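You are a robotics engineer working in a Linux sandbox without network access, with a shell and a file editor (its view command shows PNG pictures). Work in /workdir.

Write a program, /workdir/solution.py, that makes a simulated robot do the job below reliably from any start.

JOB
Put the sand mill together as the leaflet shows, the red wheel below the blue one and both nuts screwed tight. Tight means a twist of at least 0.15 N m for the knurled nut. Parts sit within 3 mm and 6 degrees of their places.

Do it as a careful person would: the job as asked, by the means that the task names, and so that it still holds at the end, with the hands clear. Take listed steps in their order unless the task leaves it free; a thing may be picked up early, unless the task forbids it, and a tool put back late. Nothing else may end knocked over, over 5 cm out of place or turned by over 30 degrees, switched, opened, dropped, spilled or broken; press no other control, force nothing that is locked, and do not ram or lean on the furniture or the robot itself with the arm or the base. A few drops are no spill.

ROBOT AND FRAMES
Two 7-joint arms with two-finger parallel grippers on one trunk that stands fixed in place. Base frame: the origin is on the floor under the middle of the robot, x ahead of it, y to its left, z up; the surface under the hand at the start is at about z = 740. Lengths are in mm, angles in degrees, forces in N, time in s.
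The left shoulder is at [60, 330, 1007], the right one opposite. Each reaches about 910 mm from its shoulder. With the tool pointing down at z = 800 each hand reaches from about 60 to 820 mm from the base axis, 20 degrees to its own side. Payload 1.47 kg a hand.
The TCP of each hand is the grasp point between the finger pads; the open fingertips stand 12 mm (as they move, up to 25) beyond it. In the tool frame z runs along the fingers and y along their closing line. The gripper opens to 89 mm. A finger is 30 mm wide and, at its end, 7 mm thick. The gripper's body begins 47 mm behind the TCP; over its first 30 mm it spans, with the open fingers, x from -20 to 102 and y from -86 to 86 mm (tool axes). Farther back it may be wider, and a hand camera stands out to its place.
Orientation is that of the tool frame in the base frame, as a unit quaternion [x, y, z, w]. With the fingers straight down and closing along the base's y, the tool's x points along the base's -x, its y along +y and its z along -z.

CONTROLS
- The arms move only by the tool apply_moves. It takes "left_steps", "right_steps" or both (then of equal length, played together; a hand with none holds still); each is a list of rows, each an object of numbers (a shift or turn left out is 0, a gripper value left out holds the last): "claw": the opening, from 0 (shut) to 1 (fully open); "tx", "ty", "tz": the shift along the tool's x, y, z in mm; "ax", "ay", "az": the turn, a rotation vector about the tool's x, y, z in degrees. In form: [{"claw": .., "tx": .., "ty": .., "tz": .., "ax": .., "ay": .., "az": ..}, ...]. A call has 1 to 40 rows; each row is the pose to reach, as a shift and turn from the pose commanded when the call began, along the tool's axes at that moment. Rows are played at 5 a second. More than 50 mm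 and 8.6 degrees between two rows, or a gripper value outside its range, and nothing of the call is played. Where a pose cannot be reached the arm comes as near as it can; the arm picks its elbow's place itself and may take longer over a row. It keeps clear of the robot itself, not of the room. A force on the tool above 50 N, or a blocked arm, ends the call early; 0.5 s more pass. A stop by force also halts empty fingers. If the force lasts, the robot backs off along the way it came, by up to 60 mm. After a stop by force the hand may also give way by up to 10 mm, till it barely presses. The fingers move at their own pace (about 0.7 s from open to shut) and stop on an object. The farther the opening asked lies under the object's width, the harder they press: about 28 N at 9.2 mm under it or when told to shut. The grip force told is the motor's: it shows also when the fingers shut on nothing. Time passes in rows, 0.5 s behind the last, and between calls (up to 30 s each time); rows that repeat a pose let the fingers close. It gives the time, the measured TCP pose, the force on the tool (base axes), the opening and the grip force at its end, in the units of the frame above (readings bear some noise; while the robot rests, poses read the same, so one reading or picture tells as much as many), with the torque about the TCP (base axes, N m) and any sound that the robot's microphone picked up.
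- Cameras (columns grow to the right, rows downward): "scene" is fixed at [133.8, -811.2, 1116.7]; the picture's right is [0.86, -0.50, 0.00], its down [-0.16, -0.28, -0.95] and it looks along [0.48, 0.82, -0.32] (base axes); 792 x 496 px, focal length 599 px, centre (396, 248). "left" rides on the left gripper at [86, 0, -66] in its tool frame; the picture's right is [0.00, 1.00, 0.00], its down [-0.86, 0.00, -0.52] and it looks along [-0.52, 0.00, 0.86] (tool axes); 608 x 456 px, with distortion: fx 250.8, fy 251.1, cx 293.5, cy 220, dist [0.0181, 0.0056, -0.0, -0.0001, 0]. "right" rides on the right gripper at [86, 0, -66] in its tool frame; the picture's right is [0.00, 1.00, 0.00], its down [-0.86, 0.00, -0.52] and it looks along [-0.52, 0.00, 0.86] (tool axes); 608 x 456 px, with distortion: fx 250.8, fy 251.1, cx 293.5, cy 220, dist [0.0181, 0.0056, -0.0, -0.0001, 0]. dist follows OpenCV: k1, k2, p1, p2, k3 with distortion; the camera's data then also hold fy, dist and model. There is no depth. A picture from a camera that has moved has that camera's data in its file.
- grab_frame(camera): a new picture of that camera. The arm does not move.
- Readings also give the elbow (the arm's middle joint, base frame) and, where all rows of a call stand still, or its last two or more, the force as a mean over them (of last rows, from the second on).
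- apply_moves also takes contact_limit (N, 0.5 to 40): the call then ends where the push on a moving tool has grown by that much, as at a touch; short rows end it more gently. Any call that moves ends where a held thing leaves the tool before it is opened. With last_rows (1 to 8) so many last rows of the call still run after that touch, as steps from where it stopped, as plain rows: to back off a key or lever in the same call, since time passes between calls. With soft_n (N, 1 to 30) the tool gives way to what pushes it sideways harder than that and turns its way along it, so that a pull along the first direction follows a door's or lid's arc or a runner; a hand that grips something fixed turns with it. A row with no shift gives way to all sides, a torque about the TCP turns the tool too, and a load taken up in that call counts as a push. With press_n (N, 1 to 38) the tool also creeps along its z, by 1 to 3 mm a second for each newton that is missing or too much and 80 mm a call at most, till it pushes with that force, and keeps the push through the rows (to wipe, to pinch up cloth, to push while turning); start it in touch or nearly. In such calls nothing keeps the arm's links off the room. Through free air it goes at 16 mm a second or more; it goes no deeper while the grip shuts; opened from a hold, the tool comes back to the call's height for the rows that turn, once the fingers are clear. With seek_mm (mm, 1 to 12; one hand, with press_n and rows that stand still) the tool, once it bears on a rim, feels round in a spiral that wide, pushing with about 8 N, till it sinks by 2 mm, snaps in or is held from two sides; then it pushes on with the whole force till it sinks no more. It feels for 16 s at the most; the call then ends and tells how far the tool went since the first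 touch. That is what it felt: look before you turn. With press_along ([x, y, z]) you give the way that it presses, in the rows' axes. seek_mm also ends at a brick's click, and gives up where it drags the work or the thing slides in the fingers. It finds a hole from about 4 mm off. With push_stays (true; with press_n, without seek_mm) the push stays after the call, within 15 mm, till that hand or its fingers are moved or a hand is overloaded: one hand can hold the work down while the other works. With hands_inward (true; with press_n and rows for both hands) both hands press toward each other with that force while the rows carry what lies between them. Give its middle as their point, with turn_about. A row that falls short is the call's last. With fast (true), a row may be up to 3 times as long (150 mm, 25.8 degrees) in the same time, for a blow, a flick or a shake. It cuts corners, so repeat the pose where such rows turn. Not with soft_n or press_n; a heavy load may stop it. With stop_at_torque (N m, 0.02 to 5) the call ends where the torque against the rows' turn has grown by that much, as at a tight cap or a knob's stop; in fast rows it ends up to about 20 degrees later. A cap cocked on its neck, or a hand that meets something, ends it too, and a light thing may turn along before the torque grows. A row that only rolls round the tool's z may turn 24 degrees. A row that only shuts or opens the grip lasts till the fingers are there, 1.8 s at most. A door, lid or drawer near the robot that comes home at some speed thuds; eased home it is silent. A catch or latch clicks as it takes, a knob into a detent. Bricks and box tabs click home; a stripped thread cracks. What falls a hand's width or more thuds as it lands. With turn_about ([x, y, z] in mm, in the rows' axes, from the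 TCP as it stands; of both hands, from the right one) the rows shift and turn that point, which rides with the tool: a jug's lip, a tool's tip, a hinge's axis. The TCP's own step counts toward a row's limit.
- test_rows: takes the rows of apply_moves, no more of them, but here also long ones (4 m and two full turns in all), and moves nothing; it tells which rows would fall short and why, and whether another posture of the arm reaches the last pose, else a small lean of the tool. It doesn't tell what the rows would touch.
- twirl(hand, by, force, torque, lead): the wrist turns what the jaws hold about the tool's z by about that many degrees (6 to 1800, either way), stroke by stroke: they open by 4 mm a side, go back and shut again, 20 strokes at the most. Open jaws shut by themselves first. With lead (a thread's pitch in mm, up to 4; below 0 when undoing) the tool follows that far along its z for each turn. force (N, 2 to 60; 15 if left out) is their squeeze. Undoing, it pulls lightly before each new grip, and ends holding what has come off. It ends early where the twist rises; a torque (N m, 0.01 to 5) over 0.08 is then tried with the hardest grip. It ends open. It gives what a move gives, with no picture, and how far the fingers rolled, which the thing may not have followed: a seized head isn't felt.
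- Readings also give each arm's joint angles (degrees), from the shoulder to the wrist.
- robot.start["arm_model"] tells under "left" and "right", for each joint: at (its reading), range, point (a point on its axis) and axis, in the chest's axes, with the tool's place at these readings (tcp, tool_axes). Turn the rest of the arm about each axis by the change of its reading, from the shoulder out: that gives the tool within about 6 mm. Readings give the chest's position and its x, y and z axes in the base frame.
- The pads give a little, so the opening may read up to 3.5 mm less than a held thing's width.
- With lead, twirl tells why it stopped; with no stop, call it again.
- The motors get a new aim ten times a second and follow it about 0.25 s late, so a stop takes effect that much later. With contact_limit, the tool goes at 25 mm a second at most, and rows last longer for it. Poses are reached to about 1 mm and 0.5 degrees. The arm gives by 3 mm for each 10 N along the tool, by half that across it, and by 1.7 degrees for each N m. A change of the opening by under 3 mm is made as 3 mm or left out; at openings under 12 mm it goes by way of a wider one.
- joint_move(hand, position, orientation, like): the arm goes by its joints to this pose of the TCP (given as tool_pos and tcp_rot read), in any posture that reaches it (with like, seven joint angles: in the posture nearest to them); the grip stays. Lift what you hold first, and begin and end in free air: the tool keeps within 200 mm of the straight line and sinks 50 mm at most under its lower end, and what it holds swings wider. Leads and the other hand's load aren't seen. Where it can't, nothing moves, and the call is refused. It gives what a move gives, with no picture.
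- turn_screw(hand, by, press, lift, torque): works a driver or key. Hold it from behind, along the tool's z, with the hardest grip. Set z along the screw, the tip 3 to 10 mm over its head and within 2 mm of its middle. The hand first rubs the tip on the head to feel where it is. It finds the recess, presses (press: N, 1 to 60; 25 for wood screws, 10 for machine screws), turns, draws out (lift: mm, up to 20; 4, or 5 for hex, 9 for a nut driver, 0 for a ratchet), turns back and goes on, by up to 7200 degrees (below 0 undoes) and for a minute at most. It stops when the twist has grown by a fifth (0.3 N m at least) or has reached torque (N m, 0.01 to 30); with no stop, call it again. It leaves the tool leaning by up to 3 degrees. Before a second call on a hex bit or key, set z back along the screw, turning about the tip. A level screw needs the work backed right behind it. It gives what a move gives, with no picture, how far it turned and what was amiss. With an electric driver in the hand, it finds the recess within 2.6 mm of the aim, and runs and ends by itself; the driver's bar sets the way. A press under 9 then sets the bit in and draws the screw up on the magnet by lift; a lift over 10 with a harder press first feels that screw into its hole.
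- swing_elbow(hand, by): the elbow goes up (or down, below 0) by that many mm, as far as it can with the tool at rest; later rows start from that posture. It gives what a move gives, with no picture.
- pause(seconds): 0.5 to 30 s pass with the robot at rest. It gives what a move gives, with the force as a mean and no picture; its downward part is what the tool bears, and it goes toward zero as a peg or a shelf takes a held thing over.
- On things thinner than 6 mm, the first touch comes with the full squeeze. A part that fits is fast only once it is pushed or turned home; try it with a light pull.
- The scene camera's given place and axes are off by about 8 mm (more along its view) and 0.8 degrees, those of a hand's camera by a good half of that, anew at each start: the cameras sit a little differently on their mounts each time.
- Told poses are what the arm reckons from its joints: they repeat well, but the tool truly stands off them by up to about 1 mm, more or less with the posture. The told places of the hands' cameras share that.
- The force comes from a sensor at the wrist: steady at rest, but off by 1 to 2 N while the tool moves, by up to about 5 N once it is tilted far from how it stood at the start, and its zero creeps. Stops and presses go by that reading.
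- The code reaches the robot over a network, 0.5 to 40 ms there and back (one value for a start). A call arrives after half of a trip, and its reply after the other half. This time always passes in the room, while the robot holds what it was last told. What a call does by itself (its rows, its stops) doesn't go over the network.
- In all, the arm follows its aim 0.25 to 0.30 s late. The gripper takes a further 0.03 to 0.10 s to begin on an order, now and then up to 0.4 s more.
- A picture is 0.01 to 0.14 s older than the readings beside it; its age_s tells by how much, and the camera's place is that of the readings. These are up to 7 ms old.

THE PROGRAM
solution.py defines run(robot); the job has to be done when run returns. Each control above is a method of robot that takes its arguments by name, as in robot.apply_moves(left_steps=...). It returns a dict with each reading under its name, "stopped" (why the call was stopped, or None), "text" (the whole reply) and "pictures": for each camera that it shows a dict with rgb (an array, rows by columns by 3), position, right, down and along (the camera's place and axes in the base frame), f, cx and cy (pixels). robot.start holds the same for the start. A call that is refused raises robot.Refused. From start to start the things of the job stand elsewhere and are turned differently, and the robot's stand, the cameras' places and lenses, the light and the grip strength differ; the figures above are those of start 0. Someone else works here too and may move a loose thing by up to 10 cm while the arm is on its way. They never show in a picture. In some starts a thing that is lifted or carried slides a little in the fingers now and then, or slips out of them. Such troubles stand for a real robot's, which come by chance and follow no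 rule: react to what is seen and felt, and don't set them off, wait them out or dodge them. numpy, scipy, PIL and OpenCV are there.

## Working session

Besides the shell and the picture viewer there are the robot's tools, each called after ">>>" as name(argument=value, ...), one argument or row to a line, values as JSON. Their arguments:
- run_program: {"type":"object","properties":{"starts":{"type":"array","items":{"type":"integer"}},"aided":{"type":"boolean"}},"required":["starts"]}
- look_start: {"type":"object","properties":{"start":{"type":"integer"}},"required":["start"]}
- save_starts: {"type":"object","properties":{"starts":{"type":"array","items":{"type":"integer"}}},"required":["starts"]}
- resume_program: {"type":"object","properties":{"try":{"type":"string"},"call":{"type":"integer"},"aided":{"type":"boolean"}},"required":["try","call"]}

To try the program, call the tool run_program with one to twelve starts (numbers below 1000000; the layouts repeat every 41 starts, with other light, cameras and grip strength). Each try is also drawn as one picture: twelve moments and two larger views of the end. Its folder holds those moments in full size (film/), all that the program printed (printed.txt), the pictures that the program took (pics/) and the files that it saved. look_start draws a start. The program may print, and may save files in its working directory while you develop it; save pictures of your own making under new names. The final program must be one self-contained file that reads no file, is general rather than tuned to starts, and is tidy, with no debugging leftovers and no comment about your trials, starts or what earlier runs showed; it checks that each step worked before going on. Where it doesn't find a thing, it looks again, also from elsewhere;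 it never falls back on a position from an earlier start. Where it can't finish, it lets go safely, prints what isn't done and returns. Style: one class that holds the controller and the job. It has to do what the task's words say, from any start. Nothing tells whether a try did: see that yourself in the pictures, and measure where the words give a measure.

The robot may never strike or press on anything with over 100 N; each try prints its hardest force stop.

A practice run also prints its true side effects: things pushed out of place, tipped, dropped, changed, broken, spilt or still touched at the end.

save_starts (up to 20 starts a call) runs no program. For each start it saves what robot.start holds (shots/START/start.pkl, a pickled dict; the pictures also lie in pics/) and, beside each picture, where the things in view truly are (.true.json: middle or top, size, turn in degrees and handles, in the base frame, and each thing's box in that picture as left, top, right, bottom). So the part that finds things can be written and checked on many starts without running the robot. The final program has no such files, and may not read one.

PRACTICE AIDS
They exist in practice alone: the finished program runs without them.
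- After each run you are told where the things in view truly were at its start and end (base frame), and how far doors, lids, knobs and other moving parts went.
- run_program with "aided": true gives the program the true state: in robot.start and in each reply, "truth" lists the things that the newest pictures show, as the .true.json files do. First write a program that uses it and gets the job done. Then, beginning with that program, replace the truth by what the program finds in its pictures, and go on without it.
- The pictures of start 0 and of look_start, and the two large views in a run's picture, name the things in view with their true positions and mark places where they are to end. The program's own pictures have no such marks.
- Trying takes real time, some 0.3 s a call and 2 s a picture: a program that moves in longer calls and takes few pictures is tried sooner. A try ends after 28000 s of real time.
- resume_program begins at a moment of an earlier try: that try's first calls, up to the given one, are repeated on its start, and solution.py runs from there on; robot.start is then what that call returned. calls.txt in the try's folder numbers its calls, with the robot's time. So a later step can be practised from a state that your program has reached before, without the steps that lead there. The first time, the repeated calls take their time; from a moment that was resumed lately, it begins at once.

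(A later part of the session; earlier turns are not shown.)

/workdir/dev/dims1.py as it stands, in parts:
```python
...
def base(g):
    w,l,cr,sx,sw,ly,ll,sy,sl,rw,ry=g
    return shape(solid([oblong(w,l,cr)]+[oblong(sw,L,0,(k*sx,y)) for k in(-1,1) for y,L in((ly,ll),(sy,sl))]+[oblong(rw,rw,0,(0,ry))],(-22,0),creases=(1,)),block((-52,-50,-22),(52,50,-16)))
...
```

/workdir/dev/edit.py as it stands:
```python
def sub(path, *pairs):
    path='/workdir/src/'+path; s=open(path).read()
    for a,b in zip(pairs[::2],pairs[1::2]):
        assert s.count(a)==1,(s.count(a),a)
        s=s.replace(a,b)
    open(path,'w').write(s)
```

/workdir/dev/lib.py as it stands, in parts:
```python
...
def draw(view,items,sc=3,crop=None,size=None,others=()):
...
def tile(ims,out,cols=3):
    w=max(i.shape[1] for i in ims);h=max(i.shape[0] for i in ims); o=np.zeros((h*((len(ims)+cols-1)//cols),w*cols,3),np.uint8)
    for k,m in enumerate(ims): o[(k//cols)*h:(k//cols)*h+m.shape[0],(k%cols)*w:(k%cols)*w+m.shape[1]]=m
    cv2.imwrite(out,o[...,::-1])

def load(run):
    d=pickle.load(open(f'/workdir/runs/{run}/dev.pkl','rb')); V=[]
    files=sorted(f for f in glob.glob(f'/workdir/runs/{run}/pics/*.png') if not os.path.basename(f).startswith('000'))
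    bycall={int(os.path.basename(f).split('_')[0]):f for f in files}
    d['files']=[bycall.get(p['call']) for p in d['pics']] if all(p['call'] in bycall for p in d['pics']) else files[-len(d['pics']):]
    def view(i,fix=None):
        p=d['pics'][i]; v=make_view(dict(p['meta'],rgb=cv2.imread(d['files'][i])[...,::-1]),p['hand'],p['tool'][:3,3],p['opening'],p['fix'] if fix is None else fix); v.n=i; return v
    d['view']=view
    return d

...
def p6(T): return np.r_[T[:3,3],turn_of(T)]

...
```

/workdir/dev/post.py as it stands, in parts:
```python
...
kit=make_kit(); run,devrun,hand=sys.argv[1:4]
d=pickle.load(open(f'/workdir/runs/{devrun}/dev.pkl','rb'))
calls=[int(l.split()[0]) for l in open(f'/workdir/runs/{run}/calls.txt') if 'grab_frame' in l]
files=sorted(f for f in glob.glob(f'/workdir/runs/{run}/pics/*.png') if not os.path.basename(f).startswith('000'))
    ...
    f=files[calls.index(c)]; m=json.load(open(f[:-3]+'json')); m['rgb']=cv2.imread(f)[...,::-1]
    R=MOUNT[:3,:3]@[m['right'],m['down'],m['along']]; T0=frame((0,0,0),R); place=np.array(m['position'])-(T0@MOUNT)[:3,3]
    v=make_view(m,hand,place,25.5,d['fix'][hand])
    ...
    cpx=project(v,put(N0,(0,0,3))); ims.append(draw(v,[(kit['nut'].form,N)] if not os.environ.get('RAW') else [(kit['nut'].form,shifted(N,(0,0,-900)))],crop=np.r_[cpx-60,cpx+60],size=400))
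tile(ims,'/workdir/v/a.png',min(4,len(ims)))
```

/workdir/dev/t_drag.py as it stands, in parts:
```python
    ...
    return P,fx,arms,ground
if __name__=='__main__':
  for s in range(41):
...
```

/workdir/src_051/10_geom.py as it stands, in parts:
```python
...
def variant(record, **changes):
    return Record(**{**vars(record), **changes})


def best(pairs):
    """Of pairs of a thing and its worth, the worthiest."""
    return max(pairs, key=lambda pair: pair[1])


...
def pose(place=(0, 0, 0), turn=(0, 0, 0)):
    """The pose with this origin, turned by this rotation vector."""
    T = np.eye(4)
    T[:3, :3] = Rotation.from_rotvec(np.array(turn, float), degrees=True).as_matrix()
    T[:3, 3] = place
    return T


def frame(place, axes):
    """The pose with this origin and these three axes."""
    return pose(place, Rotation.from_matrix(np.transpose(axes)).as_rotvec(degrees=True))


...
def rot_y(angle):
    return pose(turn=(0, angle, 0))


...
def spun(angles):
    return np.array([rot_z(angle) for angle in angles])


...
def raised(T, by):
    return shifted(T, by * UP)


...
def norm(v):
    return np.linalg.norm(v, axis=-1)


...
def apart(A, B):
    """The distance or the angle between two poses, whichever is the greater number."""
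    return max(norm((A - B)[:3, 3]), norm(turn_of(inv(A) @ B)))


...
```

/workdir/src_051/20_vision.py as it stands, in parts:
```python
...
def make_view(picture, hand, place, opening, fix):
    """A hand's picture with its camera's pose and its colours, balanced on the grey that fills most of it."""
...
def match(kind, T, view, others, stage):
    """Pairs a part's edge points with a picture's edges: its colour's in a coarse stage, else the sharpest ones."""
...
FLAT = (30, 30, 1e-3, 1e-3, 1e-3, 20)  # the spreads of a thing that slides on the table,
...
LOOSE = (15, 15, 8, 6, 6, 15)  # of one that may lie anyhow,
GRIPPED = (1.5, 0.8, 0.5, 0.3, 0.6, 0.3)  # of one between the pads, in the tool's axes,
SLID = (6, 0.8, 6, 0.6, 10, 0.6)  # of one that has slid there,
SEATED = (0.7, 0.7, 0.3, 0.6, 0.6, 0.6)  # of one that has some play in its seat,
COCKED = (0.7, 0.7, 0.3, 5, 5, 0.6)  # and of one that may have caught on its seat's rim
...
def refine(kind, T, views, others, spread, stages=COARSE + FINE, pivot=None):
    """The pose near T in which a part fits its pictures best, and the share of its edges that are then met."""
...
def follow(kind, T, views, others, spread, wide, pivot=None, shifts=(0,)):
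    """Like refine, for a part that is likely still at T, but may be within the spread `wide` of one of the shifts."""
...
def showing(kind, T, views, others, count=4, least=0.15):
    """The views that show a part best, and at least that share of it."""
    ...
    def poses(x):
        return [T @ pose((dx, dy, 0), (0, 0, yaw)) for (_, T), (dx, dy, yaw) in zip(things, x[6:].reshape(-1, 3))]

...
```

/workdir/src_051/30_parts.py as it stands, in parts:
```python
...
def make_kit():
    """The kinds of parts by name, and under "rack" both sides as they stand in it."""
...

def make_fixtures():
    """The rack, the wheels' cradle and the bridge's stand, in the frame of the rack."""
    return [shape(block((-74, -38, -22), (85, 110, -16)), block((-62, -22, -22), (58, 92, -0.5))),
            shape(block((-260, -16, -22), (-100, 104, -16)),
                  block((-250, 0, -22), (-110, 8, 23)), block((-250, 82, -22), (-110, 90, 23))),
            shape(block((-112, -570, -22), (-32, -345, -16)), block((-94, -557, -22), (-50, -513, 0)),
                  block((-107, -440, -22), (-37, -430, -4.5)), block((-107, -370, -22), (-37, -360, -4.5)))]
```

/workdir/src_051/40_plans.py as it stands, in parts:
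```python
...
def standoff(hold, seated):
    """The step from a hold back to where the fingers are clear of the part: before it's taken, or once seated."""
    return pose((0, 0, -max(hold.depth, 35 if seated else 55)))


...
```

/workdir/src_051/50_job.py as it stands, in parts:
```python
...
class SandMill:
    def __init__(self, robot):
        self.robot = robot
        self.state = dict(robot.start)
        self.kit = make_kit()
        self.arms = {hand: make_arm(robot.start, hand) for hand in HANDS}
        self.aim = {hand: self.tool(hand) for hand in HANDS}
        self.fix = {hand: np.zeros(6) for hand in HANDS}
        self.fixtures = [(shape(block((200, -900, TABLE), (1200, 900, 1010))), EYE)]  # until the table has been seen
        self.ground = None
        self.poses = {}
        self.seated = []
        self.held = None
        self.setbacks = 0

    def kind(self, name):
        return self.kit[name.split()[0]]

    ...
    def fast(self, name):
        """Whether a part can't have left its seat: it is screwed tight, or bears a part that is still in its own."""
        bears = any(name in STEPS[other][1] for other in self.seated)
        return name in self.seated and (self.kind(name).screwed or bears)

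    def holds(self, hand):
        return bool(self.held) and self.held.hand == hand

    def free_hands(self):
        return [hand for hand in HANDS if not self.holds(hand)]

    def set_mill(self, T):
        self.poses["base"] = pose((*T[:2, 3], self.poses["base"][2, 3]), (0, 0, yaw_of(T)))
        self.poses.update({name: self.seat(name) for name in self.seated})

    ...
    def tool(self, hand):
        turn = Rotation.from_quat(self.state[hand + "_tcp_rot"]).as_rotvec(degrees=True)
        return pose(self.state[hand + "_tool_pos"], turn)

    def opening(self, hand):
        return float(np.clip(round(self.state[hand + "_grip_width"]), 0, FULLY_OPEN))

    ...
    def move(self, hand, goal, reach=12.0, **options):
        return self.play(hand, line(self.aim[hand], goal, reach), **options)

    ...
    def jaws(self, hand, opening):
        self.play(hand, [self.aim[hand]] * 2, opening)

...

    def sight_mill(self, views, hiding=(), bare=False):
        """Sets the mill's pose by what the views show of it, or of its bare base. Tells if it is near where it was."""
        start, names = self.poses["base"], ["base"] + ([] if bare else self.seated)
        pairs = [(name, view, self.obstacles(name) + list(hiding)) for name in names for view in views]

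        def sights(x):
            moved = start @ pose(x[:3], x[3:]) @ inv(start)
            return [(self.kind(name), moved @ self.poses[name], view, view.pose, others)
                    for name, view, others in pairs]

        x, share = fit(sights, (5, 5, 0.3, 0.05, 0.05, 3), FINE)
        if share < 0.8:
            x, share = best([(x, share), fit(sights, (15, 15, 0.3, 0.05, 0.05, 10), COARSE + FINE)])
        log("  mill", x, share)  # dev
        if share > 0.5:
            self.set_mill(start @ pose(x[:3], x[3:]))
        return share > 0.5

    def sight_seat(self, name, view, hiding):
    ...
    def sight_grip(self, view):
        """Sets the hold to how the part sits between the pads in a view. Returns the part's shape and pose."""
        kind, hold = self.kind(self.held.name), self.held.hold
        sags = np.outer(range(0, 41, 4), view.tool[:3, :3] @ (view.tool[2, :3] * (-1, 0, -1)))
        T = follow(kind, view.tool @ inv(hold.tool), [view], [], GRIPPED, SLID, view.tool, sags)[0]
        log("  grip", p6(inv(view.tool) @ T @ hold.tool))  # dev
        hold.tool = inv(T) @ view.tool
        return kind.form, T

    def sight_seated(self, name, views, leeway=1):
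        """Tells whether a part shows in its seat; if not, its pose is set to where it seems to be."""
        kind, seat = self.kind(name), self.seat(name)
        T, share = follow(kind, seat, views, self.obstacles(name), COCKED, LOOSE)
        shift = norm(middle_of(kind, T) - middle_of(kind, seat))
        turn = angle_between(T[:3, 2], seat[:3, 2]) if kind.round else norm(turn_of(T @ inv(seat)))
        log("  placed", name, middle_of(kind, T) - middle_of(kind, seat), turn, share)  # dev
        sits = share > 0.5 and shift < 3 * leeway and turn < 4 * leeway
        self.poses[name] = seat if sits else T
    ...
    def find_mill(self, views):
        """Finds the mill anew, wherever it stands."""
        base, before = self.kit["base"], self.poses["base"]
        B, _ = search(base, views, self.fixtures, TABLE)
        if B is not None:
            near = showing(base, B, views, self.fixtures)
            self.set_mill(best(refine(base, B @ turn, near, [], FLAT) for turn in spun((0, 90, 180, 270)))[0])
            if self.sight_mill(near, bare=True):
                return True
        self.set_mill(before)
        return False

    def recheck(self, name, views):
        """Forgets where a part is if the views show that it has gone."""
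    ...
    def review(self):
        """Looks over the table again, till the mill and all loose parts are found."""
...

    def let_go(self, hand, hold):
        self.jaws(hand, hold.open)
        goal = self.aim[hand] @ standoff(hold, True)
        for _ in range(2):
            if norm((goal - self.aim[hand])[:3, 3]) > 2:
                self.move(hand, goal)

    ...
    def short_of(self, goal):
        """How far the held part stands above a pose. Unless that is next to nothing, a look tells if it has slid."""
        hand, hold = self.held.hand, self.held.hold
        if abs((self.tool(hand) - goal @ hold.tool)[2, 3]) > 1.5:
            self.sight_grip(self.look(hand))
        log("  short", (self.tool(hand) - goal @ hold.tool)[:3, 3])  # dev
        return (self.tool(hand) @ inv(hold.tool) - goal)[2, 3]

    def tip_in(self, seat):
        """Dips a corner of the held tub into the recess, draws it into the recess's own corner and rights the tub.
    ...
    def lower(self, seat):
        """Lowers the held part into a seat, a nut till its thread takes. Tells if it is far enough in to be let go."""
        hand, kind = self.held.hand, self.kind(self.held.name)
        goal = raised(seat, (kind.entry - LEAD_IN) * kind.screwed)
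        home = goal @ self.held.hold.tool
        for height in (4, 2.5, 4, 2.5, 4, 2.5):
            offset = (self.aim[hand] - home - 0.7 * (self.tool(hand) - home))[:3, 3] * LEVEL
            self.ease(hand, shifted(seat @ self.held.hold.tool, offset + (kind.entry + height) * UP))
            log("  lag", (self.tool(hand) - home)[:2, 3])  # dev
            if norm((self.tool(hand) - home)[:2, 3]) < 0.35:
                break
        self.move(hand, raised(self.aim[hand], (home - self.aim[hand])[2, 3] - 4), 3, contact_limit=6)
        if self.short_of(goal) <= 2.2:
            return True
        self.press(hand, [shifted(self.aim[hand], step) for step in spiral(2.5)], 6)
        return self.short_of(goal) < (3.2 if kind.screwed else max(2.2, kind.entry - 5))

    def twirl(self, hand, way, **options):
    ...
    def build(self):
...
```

```bash
cd /workdir && cat > dev/gripstat.py <<'EOF'
import sys,glob,re,collections
import numpy as np
first=collections.defaultdict(list); later=collections.defaultdict(list)
for r in sys.argv[1:]:
  for d in sorted(glob.glob(f'/workdir/runs/{r}_*')):
    try: L=open(d+'/log.txt').read().split('\n')
    except: continue
    name='';fresh=False
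    for l in L:
        m=re.match(r'plan (\S+) ',l)
        if m: name=m[1]
        if l.startswith('  sight'): fresh=True
        if l.startswith('  grip'):
            v=[float(x) for x in re.findall(r'-?\d+\.?\d*(?:e-?\d+)?',l)]
            (first if fresh else later)[name].append(v); fresh=False
np.set_printoptions(precision=2,suppress=True,linewidth=200)
for t,D in (('first',first),('later',later)):
    for n,v in D.items():
        v=np.array(v); s=np.linalg.norm(v[:,:3],axis=1)
        print(t,n,len(v),'x pct',np.percentile(v[:,0],[2,10,50,90,98]),'z',np.percentile(v[:,2],[2,10,50,90,98]),'>0.8:',(s>0.8).sum(),'>1.2:',(s>1.2).sum())
EOF
python dev/gripstat.py 033 034 035 044 051 056; grep -v grab runs/053_start184/calls.txt | sed -n 1,1p; awk '$1>303 && $1<345' runs/053_start184/calls.txt | tr '\n' ';'
```

```text
1 1.0 s apply_moves
304 670.4 s twirl;305 671.4 s pause;306 672.7 s joint_move;307 673.7 s pause;308 677.0 s joint_move;309 677.0 s grab_frame;310 678.7 s joint_move;311 678.7 s grab_frame;312 680.7 s joint_move;313 680.7 s grab_frame;314 687.1 s joint_move;315 687.1 s grab_frame;316 688.9 s joint_move;317 688.9 s grab_frame;318 694.5 s joint_move;319 696.4 s joint_move;320 696.4 s grab_frame;321 698.3 s joint_move;322 698.3 s grab_frame;323 700.1 s joint_move;324 700.1 s grab_frame;325 706.5 s joint_move;326 706.5 s grab_frame;327 708.3 s joint_move;328 708.3 s grab_frame;329 740.5 s joint_move;330 740.5 s grab_frame;331 743.6 s joint_move;332 743.7 s grab_frame;333 746.9 s joint_move;334 746.9 s grab_frame;335 754.4 s joint_move;336 759.7 s joint_move;337 759.7 s grab_frame;338 761.8 s joint_move;339 761.8 s grab_frame;340 764.2 s joint_move;341 764.2 s grab_frame;342 766.7 s joint_move;343 766.7 s grab_frame;344 769.3 s joint_move;Traceback (most recent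 call last):
  File "/workdir/dev/gripstat.py", line 19, in <module>
    v=np.array(v); s=np.linalg.norm(v[:,:3],axis=1)
ValueError: setting an array element with a sequence. The requested array has an inhomogeneous shape after 1 dimensions. The detected shape was (53,) + inhomogeneous part.
```

```bash
cd /workdir && sed -i 's/append(v); fresh/append(v[:6]); fresh/' dev/gripstat.py && sed -i "s/if l.startswith('  grip'):/if l.startswith('  grip ['):/" dev/gripstat.py && python dev/gripstat.py 033 034 035 044 051 056
cd dev && cat > rev184.py <<'EOF'
from lib import *
import types
run,devrun='053_start184','056_start184'
d=pickle.load(open(f'/workdir/runs/{devrun}/dev.pkl','rb'))
calls=[int(l.split()[0]) for l in open(f'/workdir/runs/{run}/calls.txt') if 'grab_frame' in l]
files=sorted(f for f in glob.glob(f'/workdir/runs/{run}/pics/*.png') if not os.path.basename(f).startswith('000'))
def view(c,op=34):
    f=files[calls.index(c)]; hand=f.split('_')[-1][:-4]; m=json.load(open(f[:-3]+'json')); m['rgb']=cv2.imread(f)[...,::-1]
    R=MOUNT[:3,:3]@[m['right'],m['down'],m['along']]; place=np.array(m['position'])-(frame((0,0,0),R)@MOUNT)[:3,3]
    return make_view(m,hand,place,op,d['fix'][hand])
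s=SandMill.__new__(SandMill); s.kit=make_kit(); vars(s).update(d['snap'][200]); s.fixtures=d['fixtures']
if __name__=='__main__':
    views=[view(c) for c in (309,311,313,315,317,320,322,324,326,328)]
    print(s.seated,p6(s.poses['base']))
    near = showing(s.kit["base"], s.poses["base"], views, s.fixtures)
    print(s.sight_mill(near) or s.sight_mill(near, bare=True) or s.find_mill(views), p6(s.poses['base']))
    for name in reversed(STEPS):
        if name in s.poses and not s.fast(name): s.recheck(name, views)
    print(s.seated)
    tile([draw(v,[(s.kind(n).form,T) for n,T in s.poses.items() if n in s.seated+['base']],size=500) for v in near],'/workdir/v/a.png',2)
EOF
V=1 python rev184.py | grep -v guess
```

```text
first tub 53 x pct [-1.52 -0.7  -0.15  0.27  0.53] z [-0.28 -0.05  0.13  0.38  3.14] >0.8: 7 >1.2: 4
first side 105 x pct [-0.68 -0.38 -0.02  0.62  0.79] z [-0.48 -0.23  0.05  0.32  0.54] >0.8: 9 >1.2: 2
first red 52 x pct [-0.85 -0.57 -0.12  0.28  0.58] z [-0.12 -0.03  0.11  0.24  0.25] >0.8: 4 >1.2: 1
first blue 51 x pct [-0.64 -0.44 -0.1   0.33  0.47] z [-0.09 -0.04  0.09  0.23  0.29] >0.8: 2 >1.2: 1
first bridge 50 x pct [-0.46 -0.28  0.18  0.59  1.09] z [-1.92 -0.7  -0.21  0.27  0.43] >0.8: 8 >1.2: 7
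first nut 144 x pct [-0.76 -0.45  0.    0.47  0.75] z [-0.11 -0.05  0.04  0.1   0.13] >0.8: 5 >1.2: 1
first funnel 49 x pct [-0.87 -0.48 -0.1   0.3   0.52] z [-0.22 -0.13  0.05  0.22  1.22] >0.8: 3 >1.2: 2
first sieve 51 x pct [-1.3  -0.68  0.03  0.59  0.89] z [-0.15 -0.08  0.05  0.26  0.35] >0.8: 8 >1.2: 3
later tub 116 x pct [-1.65 -0.2  -0.04  0.11  0.78] z [-0.08 -0.03  0.1   0.24  4.61] >0.8: 9 >1.2: 7
later side 233 x pct [-0.24 -0.14 -0.02  0.09  0.17] z [-0.13 -0.08  0.01  0.12  2.67] >0.8: 7 >1.2: 7
later red 106 x pct [-0.12 -0.09  0.03  0.16  0.88] z [-0.09 -0.06 -0.01  0.08  4.79] >0.8: 4 >1.2: 4
later blue 100 x pct [-0.21 -0.13 -0.04  0.09  0.13] z [-0.06 -0.03  0.06  0.14  0.18] >0.8: 0 >1.2: 0
later bridge 107 x pct [-0.41 -0.06  0.01  0.1   0.21] z [-0.25 -0.13  0.    0.09  5.47] >0.8: 6 >1.2: 6
later nut 272 x pct [-0.82 -0.13 -0.02  0.08  0.18] z [-0.21 -0.02  0.02  0.06  0.08] >0.8: 8 >1.2: 7
later funnel 100 x pct [-0.21 -0.07  0.02  0.19  0.23] z [-0.19 -0.13 -0.02  0.06  0.13] >0.8: 1 >1.2: 1
later sieve 103 x pct [-0.28 -0.03  0.09  0.23  0.44] z [-0.13 -0.04  0.05  0.13  0.17] >0.8: 1 >1.2: 1
['tub', 'side 1', 'side 2', 'red wheel', 'blue wheel', 'bridge'] [580.56  79.09 762.     0.     0.    76.35]
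  mill [ 1.04  0.29 -0.13  0.01 -0.02 -1.03] 0.15571215947078665
  mill [ 1.84  1.96 -0.02 -0.    0.   -2.04] 0.24018771097192682
  mill [-0.06 -0.12 -0.01  0.    0.    0.01] 0.8947058012887765
True [ 541.76  131.89  762.     -0.     -0.   -101.77]
review sieve 4 0.8965466735982971 0.8457987486776388
review funnel 4 0.8556727783363383 0.8556727783363383
review nut 2 4 0.0 0.0
review nut 1 4 0.1977991284266282 0.0
review bridge 4 0.21417516931782685 0.12907878507994028
review blue wheel 4 0.20637081874321633 0.0
review red wheel 4 0.21476987286442342 0.0
review side 2 4 0.3551265631397926 0.16688278343035365
review side 1 4 0.3707165455682496 0.12865484229232313
review tub 3 0.2373066311218299 0.049129888474441344
['side 1', 'side 2']
```

View /workdir/v/a.png

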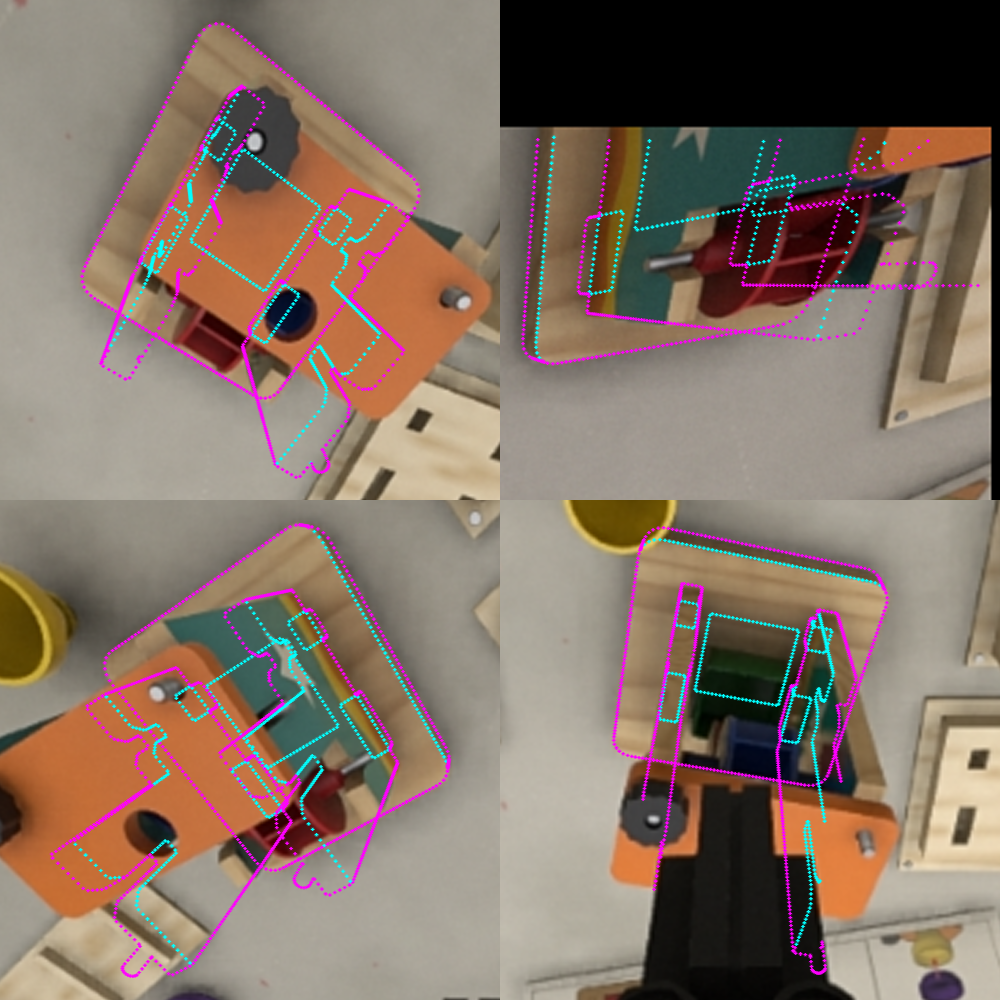

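```bash
cd /workdir/dev && cat > /tmp/e1.py <<'EOF'
import sys; sys.path.insert(0,'/workdir/dev')
from edit import sub
sub('20_vision.py',
'''GRIPPED = (1.5, 0.8, 0.5, 0.3, 0.6, 0.3)  # of one between the pads, in the tool's axes,
SLID = (6, 0.8, 6, 0.6, 10, 0.6)  # of one that has slid there,
''',
'''GRIPPED = (1.5, 0.8, 0.5, 0.3, 0.6, 0.3)  # of one between the pads, with y across them and z down along them,
CREPT = (0.4, 0.5, 3, 0.3, 0.6, 0.3)  # of one that has slid a little there,
SLID = (6, 0.8, 6, 0.6, 10, 0.6)  # of one that has slid far,
''')
sub('50_job.py',
'''    def sight_mill(self, views, hiding=(), bare=False):
        """Sets the mill's pose by what the views show of it, or of its bare base. Tells if it is near where it was."""
        start, names = self.poses["base"], ["base"] + ([] if bare else self.seated)
''',
'''    def fit_mill(self, guess, views, hiding=(), bare=False):
        """The pose near a guess in which the mill, or its bare base, fits the views best, and how well it does."""
        self.set_mill(guess)
        start, names = self.poses["base"], ["base"] + ([] if bare else self.seated)
''',
'''        if share > 0.5:
            self.set_mill(start @ pose(x[:3], x[3:]))
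        return share > 0.5
''',
'''        return start @ pose(x[:3], x[3:]), share

    def sight_mill(self, views, hiding=(), bare=False):
        """Sets the mill's pose by what the views show of it. Tells if it is near where it was."""
        T, share = self.fit_mill(self.poses["base"], views, hiding, bare)
        if share > 0.5:
            self.set_mill(T)
        return share > 0.5
''',
'''        """Sets the hold to how the part sits between the pads in a view. Returns the part's shape and pose."""
        kind, hold = self.kind(self.held.name), self.held.hold
        sags = np.outer(range(0, 41, 4), view.tool[:3, :3] @ (view.tool[2, :3] * (-1, 0, -1)))
        T = follow(kind, view.tool @ inv(hold.tool), [view], [], GRIPPED, SLID, view.tool, sags)[0]
        log("  grip", p6(inv(view.tool) @ T @ hold.tool))  # dev
        hold.tool = inv(T) @ view.tool
        return kind.form, T
''',
'''        """Sets the hold to how the part sits between the pads in a view. Returns the part's shape and pose.

        A picture hardly tells a level shift from an upright one: more than a grasp errs by is taken for a slide.
        """
        kind, hold = self.kind(self.held.name), self.held.hold
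        before = view.tool @ inv(hold.tool)
        pads = view.tool @ rot_y(np.degrees(np.arctan2(-view.tool[2, 0], -view.tool[2, 2])))
        for spread in (GRIPPED, CREPT):
            T = follow(kind, before, [view], [], spread, SLID, pads, np.outer(range(0, 41, 4), pads[:3, 2]))[0]
            if apart(T, before) < 1.1:
                break
        log("  grip", p6(inv(view.tool) @ T @ hold.tool))  # dev
        if apart(T, before) > 0.2:
            hold.tool = inv(T) @ view.tool
        return kind.form, T
''',
'''            self.set_mill(best(refine(base, B @ turn, near, [], FLAT) for turn in spun((0, 90, 180, 270)))[0])
''',
'''            guesses = (refine(base, B @ turn, near, [], FLAT)[0] for turn in spun((0, 90, 180, 270)))
            self.set_mill(best(self.fit_mill(guess, near) for guess in guesses)[0])
''',
'''        return self.short_of(goal) < (3.2 if kind.screwed else max(2.2, kind.entry - 5))
''',
'''        return self.short_of(goal) < max(2, 0 if kind.screwed else kind.entry - 5)
''',
'''        if self.short_of(goal) <= 2.2:
''',
'''        if self.short_of(goal) < 2:
''',
'''        self.aim = {hand: self.tool(hand) for hand in HANDS}
        if self.ground is not None:
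            self.review()
''',
'''        self.aim = {hand: self.tool(hand) for hand in HANDS}
        for hand in self.free_hands():
            if self.opening(hand) < 12:  # having lost a nut, it may hold the stud
                self.jaws(hand, 30)
                self.move(hand, raised(self.aim[hand], LIFT))
        if self.ground is not None:
            self.review()
''')
EOF
python /tmp/e1.py && grep -n "^LIFT" ../src/*.py; V=1 python rev184.py | grep -v guess
cat > grip184.py <<'EOF'
from rev184 import *
import rev184
for run,dev,hand,cs in (('053_start184','056_start184','left',(242,245,247,255,257,259,267,269,271,279,281,283,285,289,291,293,295,303)),('053_start183','056_start183','right',(243,246,248,251,253))):
    rev184.d=pickle.load(open(f'/workdir/runs/{dev}/dev.pkl','rb'))
    rev184.calls=[int(l.split()[0]) for l in open(f'/workdir/runs/{run}/calls.txt') if 'grab_frame' in l]
    rev184.files=sorted(f for f in glob.glob(f'/workdir/runs/{run}/pics/*.png') if not os.path.basename(f).startswith('000'))
    h0=s.kit['nut'].holds[0]; s.held=Record(name='nut 2',hand=hand,hold=variant(h0))
    for c in cs:
        v=view(c,25.5); s.sight_grip(v); print(c,p6(inv(s.held.hold.tool)@h0.tool),(v.tool@inv(s.held.hold.tool))[:3,3])
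EOF
python grip184.py
```

```text
../src/40_plans.py:3:LIFT = 25.0  # how far a part is lifted, beyond its entry, before it is carried
['tub', 'side 1', 'side 2', 'red wheel', 'blue wheel', 'bridge'] [580.56  79.09 762.     0.     0.    76.35]
  mill [ 1.04  0.29 -0.13  0.01 -0.02 -1.03] 0.15571215947078665
  mill [ 1.84  1.96 -0.02 -0.    0.   -2.04] 0.24018771097192682
  mill [ 0.27 -0.12 -0.09  0.04  0.   -0.04] 0.8059639532617514
  mill [ 0.02 -0.42 -0.11  0.01  0.    0.09] 0.3292110848620836
  mill [ 0.04  0.15 -0.03 -0.02  0.01  0.01] 0.43683156558147396
  mill [-0.33 -0.45 -0.07  0.01 -0.01  0.11] 0.3035212292927243
  mill [-0.26  0.18 -0.   -0.   -0.    0.04] 0.9106745538753889
True [541.82 131.82 762.     0.     0.    78.22]
review sieve 4 0.8965466735982971 0.8457987486776388
review funnel 4 0.8556727783363383 0.8556727783363383
review nut 2 4 0.0 0.0
review nut 1 4 0.1977991284266282 0.0
review bridge 4 0.9020927552588284 0.9020927552588284
review blue wheel 1 0.644625584915488 0.3182712527404055
review red wheel 3 0.8453365332218844 0.7411370647171035
review tub 1 0.6445554231250307 0.48341656734377303
['tub', 'side 1', 'side 2', 'red wheel', 'blue wheel', 'bridge']
242 [0. 0. 0. 0. 0. 0.] [441.78 -41.9  776.98]
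245 [-0.05 -0.09 -1.74  0.01 -0.05  0.  ] [553.65 129.1  976.01]
247 [-0.05 -0.09 -1.74  0.01 -0.05  0.  ] [555.06 130.28 957.08]
255 [ 0.2  -0.08 -1.71  0.01 -0.09  0.  ] [555.49 130.68 948.84]
257 [ 0.2  -0.08 -1.71  0.01 -0.09  0.  ] [556.93 129.95 948.74]
259 [ 0.2  -0.08 -1.71  0.01 -0.09  0.  ] [555.46 130.68 956.93]
267 [ 0.2  -0.08 -1.71  0.01 -0.09  0.  ] [556.83 130.1  948.71]
269 [ 0.2  -0.08 -1.71  0.01 -0.09  0.  ] [558.52 129.8  948.73]
271 [ 0.   -0.08 -1.71  0.01 -0.12  0.  ] [556.9  130.44 957.14]
279 [ 0.   -0.08 -1.71  0.01 -0.12  0.  ] [556.27 131.83 948.79]
281 [ 0.   -0.08 -1.71  0.01 -0.12  0.  ] [557.19 131.4  948.83]
283 [ 0.   -0.08 -1.71  0.01 -0.12  0.  ] [555.69 131.78 956.71]
285 [ 0.   -0.08 -1.71  0.01 -0.12  0.  ] [555.25 129.63 957.59]
289 [ 0.   -0.08 -1.71  0.01 -0.12  0.  ] [554.03 130.76 948.81]
291 [ 0.   -0.08 -1.71  0.01 -0.12  0.  ] [554.41 130.99 948.72]
293 [ 0.   -0.08 -1.71  0.01 -0.12  0.  ] [553.51 131.5  956.65]
295 [ 0.   -0.08 -1.71  0.01 -0.12  0.  ] [555.35 129.44 957.58]
303 [ 0.   -0.08 -1.71  0.01 -0.12  0.  ] [554.88 128.49 948.3 ]
243 [-0.51 -0.02 -0.05 -0.   -0.06  0.  ] [ 352.17 -212.04  775.69]
246 [-0.55 -0.06 -2.43  0.   -0.12  0.  ] [524.76  83.9  974.8 ]
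248 [-0.55 -0.06 -2.43  0.   -0.12  0.  ] [525.01  80.99 956.92]
251 [-0.55 -0.06 -2.43  0.   -0.12  0.  ] [525.12  81.65 947.38]
253 [-0.55 -0.06 -2.43  0.   -0.12  0.  ] [526.6   81.92 947.35]
```

```bash
cd /workdir/dev && cat > /tmp/e2.py <<'EOF'
import sys; sys.path.insert(0,'/workdir/dev')
from edit import sub
sub('50_job.py',
'''        hand, hold = self.held.hand, self.held.hold
        stops, turns = zip(''',
'''        hand, hold = self.held.hand, self.held.hold
        slid = (self.kit["nut"].holds[0].tool - hold.tool)[2, 3]
        if abs(slid) > 1:  # it is gripped anew, so that the fingertips will stay clear of the bridge
            self.jaws(hand, hold.open)
            self.move(hand, raised(self.aim[hand], slid))
            hold.tool = raised(hold.tool, slid)
        stops, turns = zip(''')
EOF
python /tmp/e2.py
cat > x_slid.py <<'EOF'


def run(robot):
    z = {h: robot.start[h + "_tool_pos"][2] for h in HANDS}
    hand = min(z, key=z.get)
    d = _pickle.load(open("/workdir/runs/056_start%d/dev.pkl" % (184 if hand == "left" else 183), "rb"))
    robot.start.update({k: v for k, v in d["start"].items() if k not in robot.start})
    mill = SandMill(robot)
    snapshot = [s for c, s in sorted(d["snap"].items()) if "nut 1" in s["seated"]][0]
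    vars(mill).update({k: snapshot[k] for k in ("poses", "seated", "fix", "ground")}); mill.fixtures = d["fixtures"]; mill.ncall = 0
    origin = mill.poses.pop("nut 2")
    mill.held = Record(name="nut 2", hand=hand, hold=variant(mill.kit["nut"].holds[0]), origin=origin, setbacks=0)
    try:
        mill.build()
    finally:
        open("log.txt", "w").write("\n".join(_LOG) + "\n")
EOF
cd .. && ./build.sh dev/x_slid.py
```

```text
1940 solution.py
```

>>> resume_program(
  try="053_start184",
  call=247,
)

```text
start 184: the program ran to its end; ended at 855 s after 72 calls; force stops 0; side effects: none; picture: runs/059_start184/film.png
truly, at the start (base frame, mm): mill base middle [583.0, 82.0, 751.0], turned 77.0 degrees; catch tub middle [698.0, -243.0, 755.0], turned 23.0 degrees; mill side middle [642.0, 365.0, 847.0], turned -90.0 degrees; mill side middle [642.0, 295.0, 847.0], turned -90.0 degrees; paddle wheel middle [387.0, 427.0, 768.0], turned 61.0 degrees; paddle wheel middle [569.0, 459.0, 768.0], turned 99.0 degrees; mill bridge middle [569.0, -100.0, 763.0], turned -92.0 degrees; mill funnel middle [421.0, 71.0, 771.0], turned 151.0 degrees; mill sieve middle [654.0, -114.0, 750.0], turned -88.0 degrees; knurled nut middle [563.0, 211.0, 746.0], turned 81.0 degrees; knurled nut middle [732.0, -24.0, 746.0], turned -89.0 degrees
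truly, at the end (base frame, mm): mill base middle [579.0, 80.0, 751.0], turned 77.0 degrees; catch tub middle [589.0, 77.0, 772.0], turned -103.0 degrees; mill side middle [590.0, 120.0, 847.0], turned 76.0 degrees; mill side middle [571.0, 40.0, 847.0], turned 77.0 degrees; paddle wheel middle [609.0, 74.0, 824.0], turned 77.0 degrees; paddle wheel middle [567.0, 84.0, 884.0], turned 77.0 degrees; mill bridge middle [563.0, 84.0, 932.0], turned 76.0 degrees; mill funnel middle [578.0, 81.0, 954.0], turned 122.0 degrees; mill sieve middle [578.0, 81.0, 986.0], turned -51.0 degrees; knurled nut middle [535.0, 48.0, 943.0], turned 98.0 degrees; knurled nut middle [554.0, 129.0, 943.0], turned -39.0 degrees
The sand mill is built, and both nuts are tight.
```

>>> resume_program(
  try="053_start183",
  call=248,
)

```text
start 183: the program ran to its end; ended at 859 s after 67 calls; force stops 0; side effects: none; picture: runs/060_start183/film.png
truly, at the start (base frame, mm): mill base middle [566.0, 60.0, 751.0], turned 111.0 degrees; catch tub middle [649.0, -183.0, 755.0], turned 149.0 degrees; mill side middle [592.0, 265.0, 847.0], turned -90.0 degrees; mill side middle [592.0, 195.0, 847.0], turned -90.0 degrees; paddle wheel middle [571.0, 364.0, 768.0], turned -56.0 degrees; paddle wheel middle [358.0, 73.0, 768.0], turned -15.0 degrees; mill bridge middle [517.0, -217.0, 763.0], turned -92.0 degrees; mill funnel middle [376.0, -125.0, 771.0], turned 13.0 degrees; mill sieve middle [624.0, -280.0, 750.0], turned 118.0 degrees; knurled nut middle [353.0, -211.0, 746.0], turned -111.0 degrees; knurled nut middle [481.0, -127.0, 746.0], turned -109.0 degrees
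truly, at the end (base frame, mm): mill base middle [571.0, 58.0, 751.0], turned 111.0 degrees; catch tub middle [582.0, 61.0, 772.0], turned 111.0 degrees; mill side middle [558.0, 97.0, 848.0], turned 111.0 degrees; mill side middle [587.0, 19.0, 848.0], turned 111.0 degrees; paddle wheel middle [599.0, 69.0, 824.0], turned -70.0 degrees; paddle wheel middle [560.0, 53.0, 884.0], turned -70.0 degrees; mill bridge middle [556.0, 52.0, 932.0], turned 110.0 degrees; mill funnel middle [570.0, 57.0, 954.0], turned 95.0 degrees; mill sieve middle [570.0, 57.0, 987.0], turned 1.0 degrees; knurled nut middle [524.0, 84.0, 944.0], turned -89.0 degrees; knurled nut middle [553.0, 6.0, 943.0], turned 167.0 degrees
The sand mill is built, and both nuts are tight.
```

```bash
cd /workdir && for r in 059_start184 060_start183; do sed -n 1,45p runs/$r/log.txt | grep -E "grip|short|twirl|turns|apply" | cut -c1-190; echo; done
```

```text
  grip [-0.04 -0.03 -1.71  0.   -0.03  0.  ]
  #3 587.0s cpu2 apply_moves l n7 {'contact_limit': 6} pos[555.1, 128.2, 979.9] q[21, 12, 1, 100, 0, 68, -81] F[0.2, -0.3, -0.2] M[0.06, 0.0, 0.02] w25.3/27.3  miss[-0.29 -0.3  -0.23][ 0.01 
  grip [-0.01 -0.09  0.02  0.    0.01  0.  ]
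  #5 588.2s cpu2 apply_moves l n1 {'contact_limit': 6} pos[555.7, 129.0, 977.4] q[21, 12, 1, 100, 0, 67, -81] F[0.1, -0.2, -0.1] M[0.04, -0.01, 0.02] w25.3/27.0  miss[-0.01  0.31  0.21][-0.1
  #6 589.0s cpu2 apply_moves l n1 {'contact_limit': 6} pos[555.5, 128.8, 976.2] q[21, 12, 1, 101, 0, 67, -81] F[0.0, -0.4, 0.0] M[0.08, -0.03, 0.02] w25.3/27.3  miss[-0.11  0.49  0.51][ 0.01
  #7 590.3s cpu2 apply_moves l n4 {'contact_limit': 6} pos[555.7, 128.6, 972.0] q[21, 12, 1, 101, 0, 67, -81] F[-0.4, -0.1, 0.1] M[0.04, 0.01, 0.02] w25.3/26.8 stopped in row 4 (left hand): 
  grip [-0.06 -0.1   0.02  0.    0.01  0.  ]
  short [0.14 0.14 3.81]
  #9 598.7s cpu2 apply_moves l n39 {'press_n': 6, 'press_along': [0.00032979321965125475, 0.0028082392340002637, 0.9999960025064288]} pos[555.6, 127.8, 968.1] q[21, 12, 1, 101, 0, 66, -81] F
  short [ 0.04 -0.66 -0.09]
  #10 600.3s cpu2 apply_moves l n2  pos[555.5, 127.9, 968.2] q[21, 12, 1, 101, 0, 66, -81] F[-0.1, -0.2, 0.0] M[0.04, -0.03, 0.02] w34.0/0.0  miss[-0.1  0.1  0.1][-0.  0.  0.]
  #11 601.1s cpu2 apply_moves l n1  pos[555.4, 128.0, 967.0] q[21, 12, 1, 102, 0, 66, -81] F[0.0, -0.4, 0.1] M[0.07, -0.02, 0.02] w34.0/0.1  miss[-0.2   0.2  -2.81][ 0. -0. -0.]
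  #12 662.3s cpu2 twirl l n0 {'by': 1800, 'lead': 1.0, 'force': 15, 'torque': 0.08} pos[555.6, 129.2, 964.4] q[4, 13, 21, 102, -6, 65, -147] F[0.1, -0.3, 0.3] M[0.06, -0.01, 0.02] w38.0/0.1 
  #13 723.8s cpu2 twirl l n0 {'by': 1800, 'lead': 1.0, 'force': 15, 'torque': 0.08} pos[553.7, 128.2, 962.6] q[0, 13, 24, 103, -6, 64, -157] F[0.0, -0.2, 0.2] M[0.04, -0.03, 0.02] w38.0/0.2 
  #14 758.2s cpu2 twirl l n0 {'by': 1800, 'lead': 1.0, 'force': 15, 'torque': 0.08} pos[553.5, 127.8, 963.7] q[13, 12, 11, 103, -3, 64, -5] F[0.2, -0.4, -0.1] M[0.07, 0.0, 0.03] w38.4/0.0 th
  #15 770.4s cpu2 twirl l n0 {'by': 1800, 'lead': 1.0, 'force': 15, 'torque': 0.24} pos[553.8, 128.1, 964.0] q[11, 12, 13, 104, -3, 64, -30] F[0.0, -0.3, 0.1] M[0.05, -0.03, 0.02] w38.4/0.1 
  turns (5.8694444444444445, 0.027777777777777776) ('the twist at the wrist rose to the torque asked for', 'the twist at the wrist rose to the torque asked for')
  #16 771.4s cpu2 apply_moves l n2  pos[553.8, 128.1, 964.0] q[11, 12, 13, 104, -3, 64, -30] F[0.0, -0.4, 0.1] M[0.07, -0.03, 0.03] w34.5/0.1  miss[0. 0. 0.][ 0. -0. -0.]
  #17 772.5s cpu2 apply_moves l n3  pos[553.2, 128.6, 998.8] q[10, 10, 13, 99, -3, 69, -30] F[0.1, -0.3, -0.1] M[0.06, -0.01, 0.03] w34.5/0.1  miss[ 0.06  0.4  -0.19][-0.  0.  0.]
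  #18 774.8s cpu3 apply_moves l n2  pos[553.2, 128.5, 999.0] q[10, 10, 13, 99, -3, 70, -30] F[0.2, -0.5, 0.1] M[0.08, 0.0, 0.02] w64.4/0.1  miss[0.06 0.3  0.01][ 0.1  -0.05  0.  ]

  grip [-0.07 -0.13 -2.98  0.02 -0.06  0.  ]
  #3 599.5s cpu2 apply_moves r n8 {'contact_limit': 6} pos[523.6, 83.9, 978.7] q[39, 31, 3, 73, -2, 76, -68] F[0.9, 0.4, -0.2] M[-0.05, 0.1, -0.01] w25.2/28.0  miss[-0.54  0.19 -0.1 ][-0.22 
  grip [ 0.05 -0.08  0.03  0.   -0.    0.  ]
  #5 600.6s cpu2 apply_moves r n1 {'contact_limit': 6} pos[524.1, 83.7, 975.3] q[39, 31, 3, 74, -2, 76, -68] F[1.1, 0.4, 0.1] M[-0.04, 0.14, -0.02] w25.2/27.2  miss[-0.29  0.08 -0.53][-0.12 
  #6 602.2s cpu2 apply_moves r n5 {'contact_limit': 6} pos[524.0, 84.2, 966.9] q[39, 31, 4, 75, -2, 74, -68] F[0.0, -0.3, 5.5] M[-0.13, 0.21, -0.03] w25.2/27.4  miss[-0.39  0.58  4.07][-0.03
  short [0.05 0.42 0.07]
  #7 603.8s cpu2 apply_moves r n2  pos[524.0, 84.1, 966.9] q[39, 31, 4, 75, -2, 74, -68] F[0.9, 0.2, -0.3] M[-0.02, 0.11, -0.03] w33.9/0.1  miss[ 0.  -0.1  0. ][-0.19  0.13 -0.  ]
  #8 604.6s cpu2 apply_moves r n1  pos[524.2, 84.0, 966.0] q[39, 31, 4, 75, -2, 74, -68] F[0.9, 0.3, -0.2] M[-0.04, 0.11, -0.01] w33.9/0.1  miss[ 0.2  -0.2  -3.88][-0.19  0.13 -0.  ]
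  #9 669.0s cpu2 twirl r n0 {'by': 1800, 'lead': 1.0, 'force': 15, 'torque': 0.08} pos[524.6, 83.7, 963.2] q[53, 32, -16, 75, 8, 74, 167] F[0.7, 0.3, -0.1] M[-0.03, 0.07, -0.01] w38.1/0.1 
  #10 726.8s cpu2 twirl r n0 {'by': 1800, 'lead': 1.0, 'force': 15, 'torque': 0.08} pos[524.6, 83.5, 962.1] q[40, 31, 2, 75, 0, 74, 81] F[0.8, -0.1, 0.0] M[0.01, 0.09, -0.01] w38.1/0.2 the t
  #11 762.2s cpu2 twirl r n0 {'by': 1800, 'lead': 1.0, 'force': 15, 'torque': 0.24} pos[525.3, 84.4, 963.1] q[31, 32, 15, 74, -8, 75, 0] F[0.7, -0.1, -0.1] M[0.01, 0.07, -0.01] w38.5/0.1 the
  turns (4.95, 0.9138888888888889) ('the twist at the wrist rose to the torque asked for', 'the twist at the wrist rose to the torque asked for')
  #12 763.2s cpu2 apply_moves r n2  pos[525.3, 84.4, 963.1] q[31, 32, 15, 74, -8, 75, 0] F[0.7, -0.1, 0.1] M[0.02, 0.07, -0.02] w34.3/0.3  miss[0. 0. 0.][0. 0. 0.]
  #13 764.3s cpu2 apply_moves r n3  pos[525.4, 84.1, 997.8] q[31, 32, 16, 69, -8, 81, 0] F[0.8, 0.0, -0.4] M[-0.01, 0.09, -0.02] w34.3/0.1  miss[-0.42 -0.14 -0.3 ][-0. -0.  0.]
  #14 766.3s cpu3 apply_moves l n2  pos[299.9, 500.0, 1090.1] q[-34, -36, 0, 128, 0, 87, 95] F[0.4, -0.3, -0.5] M[0.05, 0.07, 0.0] w64.0/0.1  miss[0. 0. 0.][-0. -0. -0.]
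  #20 775.7s cpu3 apply_moves l n1  pos[375.0, -125.2, 860.6] q[54, 22, 1, 106, 0, 52, -8] F[0.4, -0.4, -0.5] M[0.06, 0.06, 0.0] w64.0/0.1  miss[ 0.26  0.59 -0.2 ][0.11 0.18 0.14]
  #21 780.1s cpu3 apply_moves l n19 {'contact_limit': 6} pos[375.1, -125.9, 805.6] q[54, 28, 1, 108, -1, 44, -8] F[0.3, -0.6, -0.5] M[0.09, 0.04, 0.0] w64.0/0.0  miss[ 0.24  0.09 -0.2 ][0.11
  #22 781.5s cpu3 apply_moves l n2  pos[375.0, -125.8, 805.6] q[54, 28, 1, 108, -1, 44, -8] F[0.2, -0.5, -0.3] M[0.08, 0.05, 0.0] w53.5/23.5  miss[ 0.14  0.19 -0.2 ][0.11 0.18 0.14]
  #23 782.8s cpu3 apply_moves l n4  pos[375.6, -126.4, 845.1] q[54, 24, 2, 106, -1, 50, -8] F[0.4, -0.7, -1.0] M[0.1, 0.06, -0.01] w53.5/24.2  miss[ 0.74 -0.41  0.3 ][0.11 0.18 0.14]
```

```bash
cd /workdir/dev && cat > /tmp/e3.py <<'EOF'
import sys; sys.path.insert(0,'/workdir/dev')
from edit import sub
sub('50_job.py',
'''        self.jaws(hand, hold.open)
        goal = self.aim[hand] @ standoff(hold, True)
        for _ in range(2):
            if norm((goal - self.aim[hand])[:3, 3]) > 2:
                self.move(hand, goal)
''',
'''        self.open_up(hand, hold, self.aim[hand] @ standoff(hold, True))
''',
'''    def let_go(self, hand, hold):
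''',
'''    def open_up(self, hand, hold, goal):
        """Opens a hand and takes it to a pose; after a press, its first move falls short."""
        self.jaws(hand, hold.open)
        for _ in range(2):
            if norm((goal - self.aim[hand])[:3, 3]) > 1:
                self.move(hand, goal)

    def let_go(self, hand, hold):
''',
'''            self.jaws(hand, hold.open)
            self.move(hand, raised(self.aim[hand], slid))
''',
'''            self.open_up(hand, hold, raised(self.aim[hand], slid))
''')
EOF
python /tmp/e3.py; cd .. && ./build.sh dev/x_slid.py
```

```text
1942 solution.py
```

>>> resume_program(
  try="053_start183",
  call=248,
)

```text
start 183: the program ran to its end; ended at 930 s after 111 calls; force stops 0; side effects: none; picture: runs/061_start183/film.png
truly, at the start (base frame, mm): mill base middle [566.0, 60.0, 751.0], turned 111.0 degrees; catch tub middle [649.0, -183.0, 755.0], turned 149.0 degrees; mill side middle [592.0, 265.0, 847.0], turned -90.0 degrees; mill side middle [592.0, 195.0, 847.0], turned -90.0 degrees; paddle wheel middle [571.0, 364.0, 768.0], turned -56.0 degrees; paddle wheel middle [358.0, 73.0, 768.0], turned -15.0 degrees; mill bridge middle [517.0, -217.0, 763.0], turned -92.0 degrees; mill funnel middle [376.0, -125.0, 771.0], turned 13.0 degrees; mill sieve middle [624.0, -280.0, 750.0], turned 118.0 degrees; knurled nut middle [353.0, -211.0, 746.0], turned -111.0 degrees; knurled nut middle [481.0, -127.0, 746.0], turned -109.0 degrees
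truly, at the end (base frame, mm): mill base middle [572.0, 58.0, 751.0], turned 110.0 degrees; catch tub middle [582.0, 61.0, 772.0], turned 110.0 degrees; mill side middle [558.0, 97.0, 847.0], turned 110.0 degrees; mill side middle [587.0, 20.0, 847.0], turned 111.0 degrees; paddle wheel middle [600.0, 69.0, 824.0], turned -70.0 degrees; paddle wheel middle [560.0, 53.0, 884.0], turned -70.0 degrees; mill bridge middle [556.0, 52.0, 932.0], turned 111.0 degrees; mill funnel middle [570.0, 58.0, 954.0], turned 21.0 degrees; mill sieve middle [570.0, 58.0, 986.0], turned -174.0 degrees; knurled nut middle [524.0, 84.0, 943.0], turned -90.0 degrees; knurled nut middle [553.0, 7.0, 943.0], turned 166.0 degrees
Setback: the sieve has slipped out of the fingers
The sand mill is built, and both nuts are tight.
```

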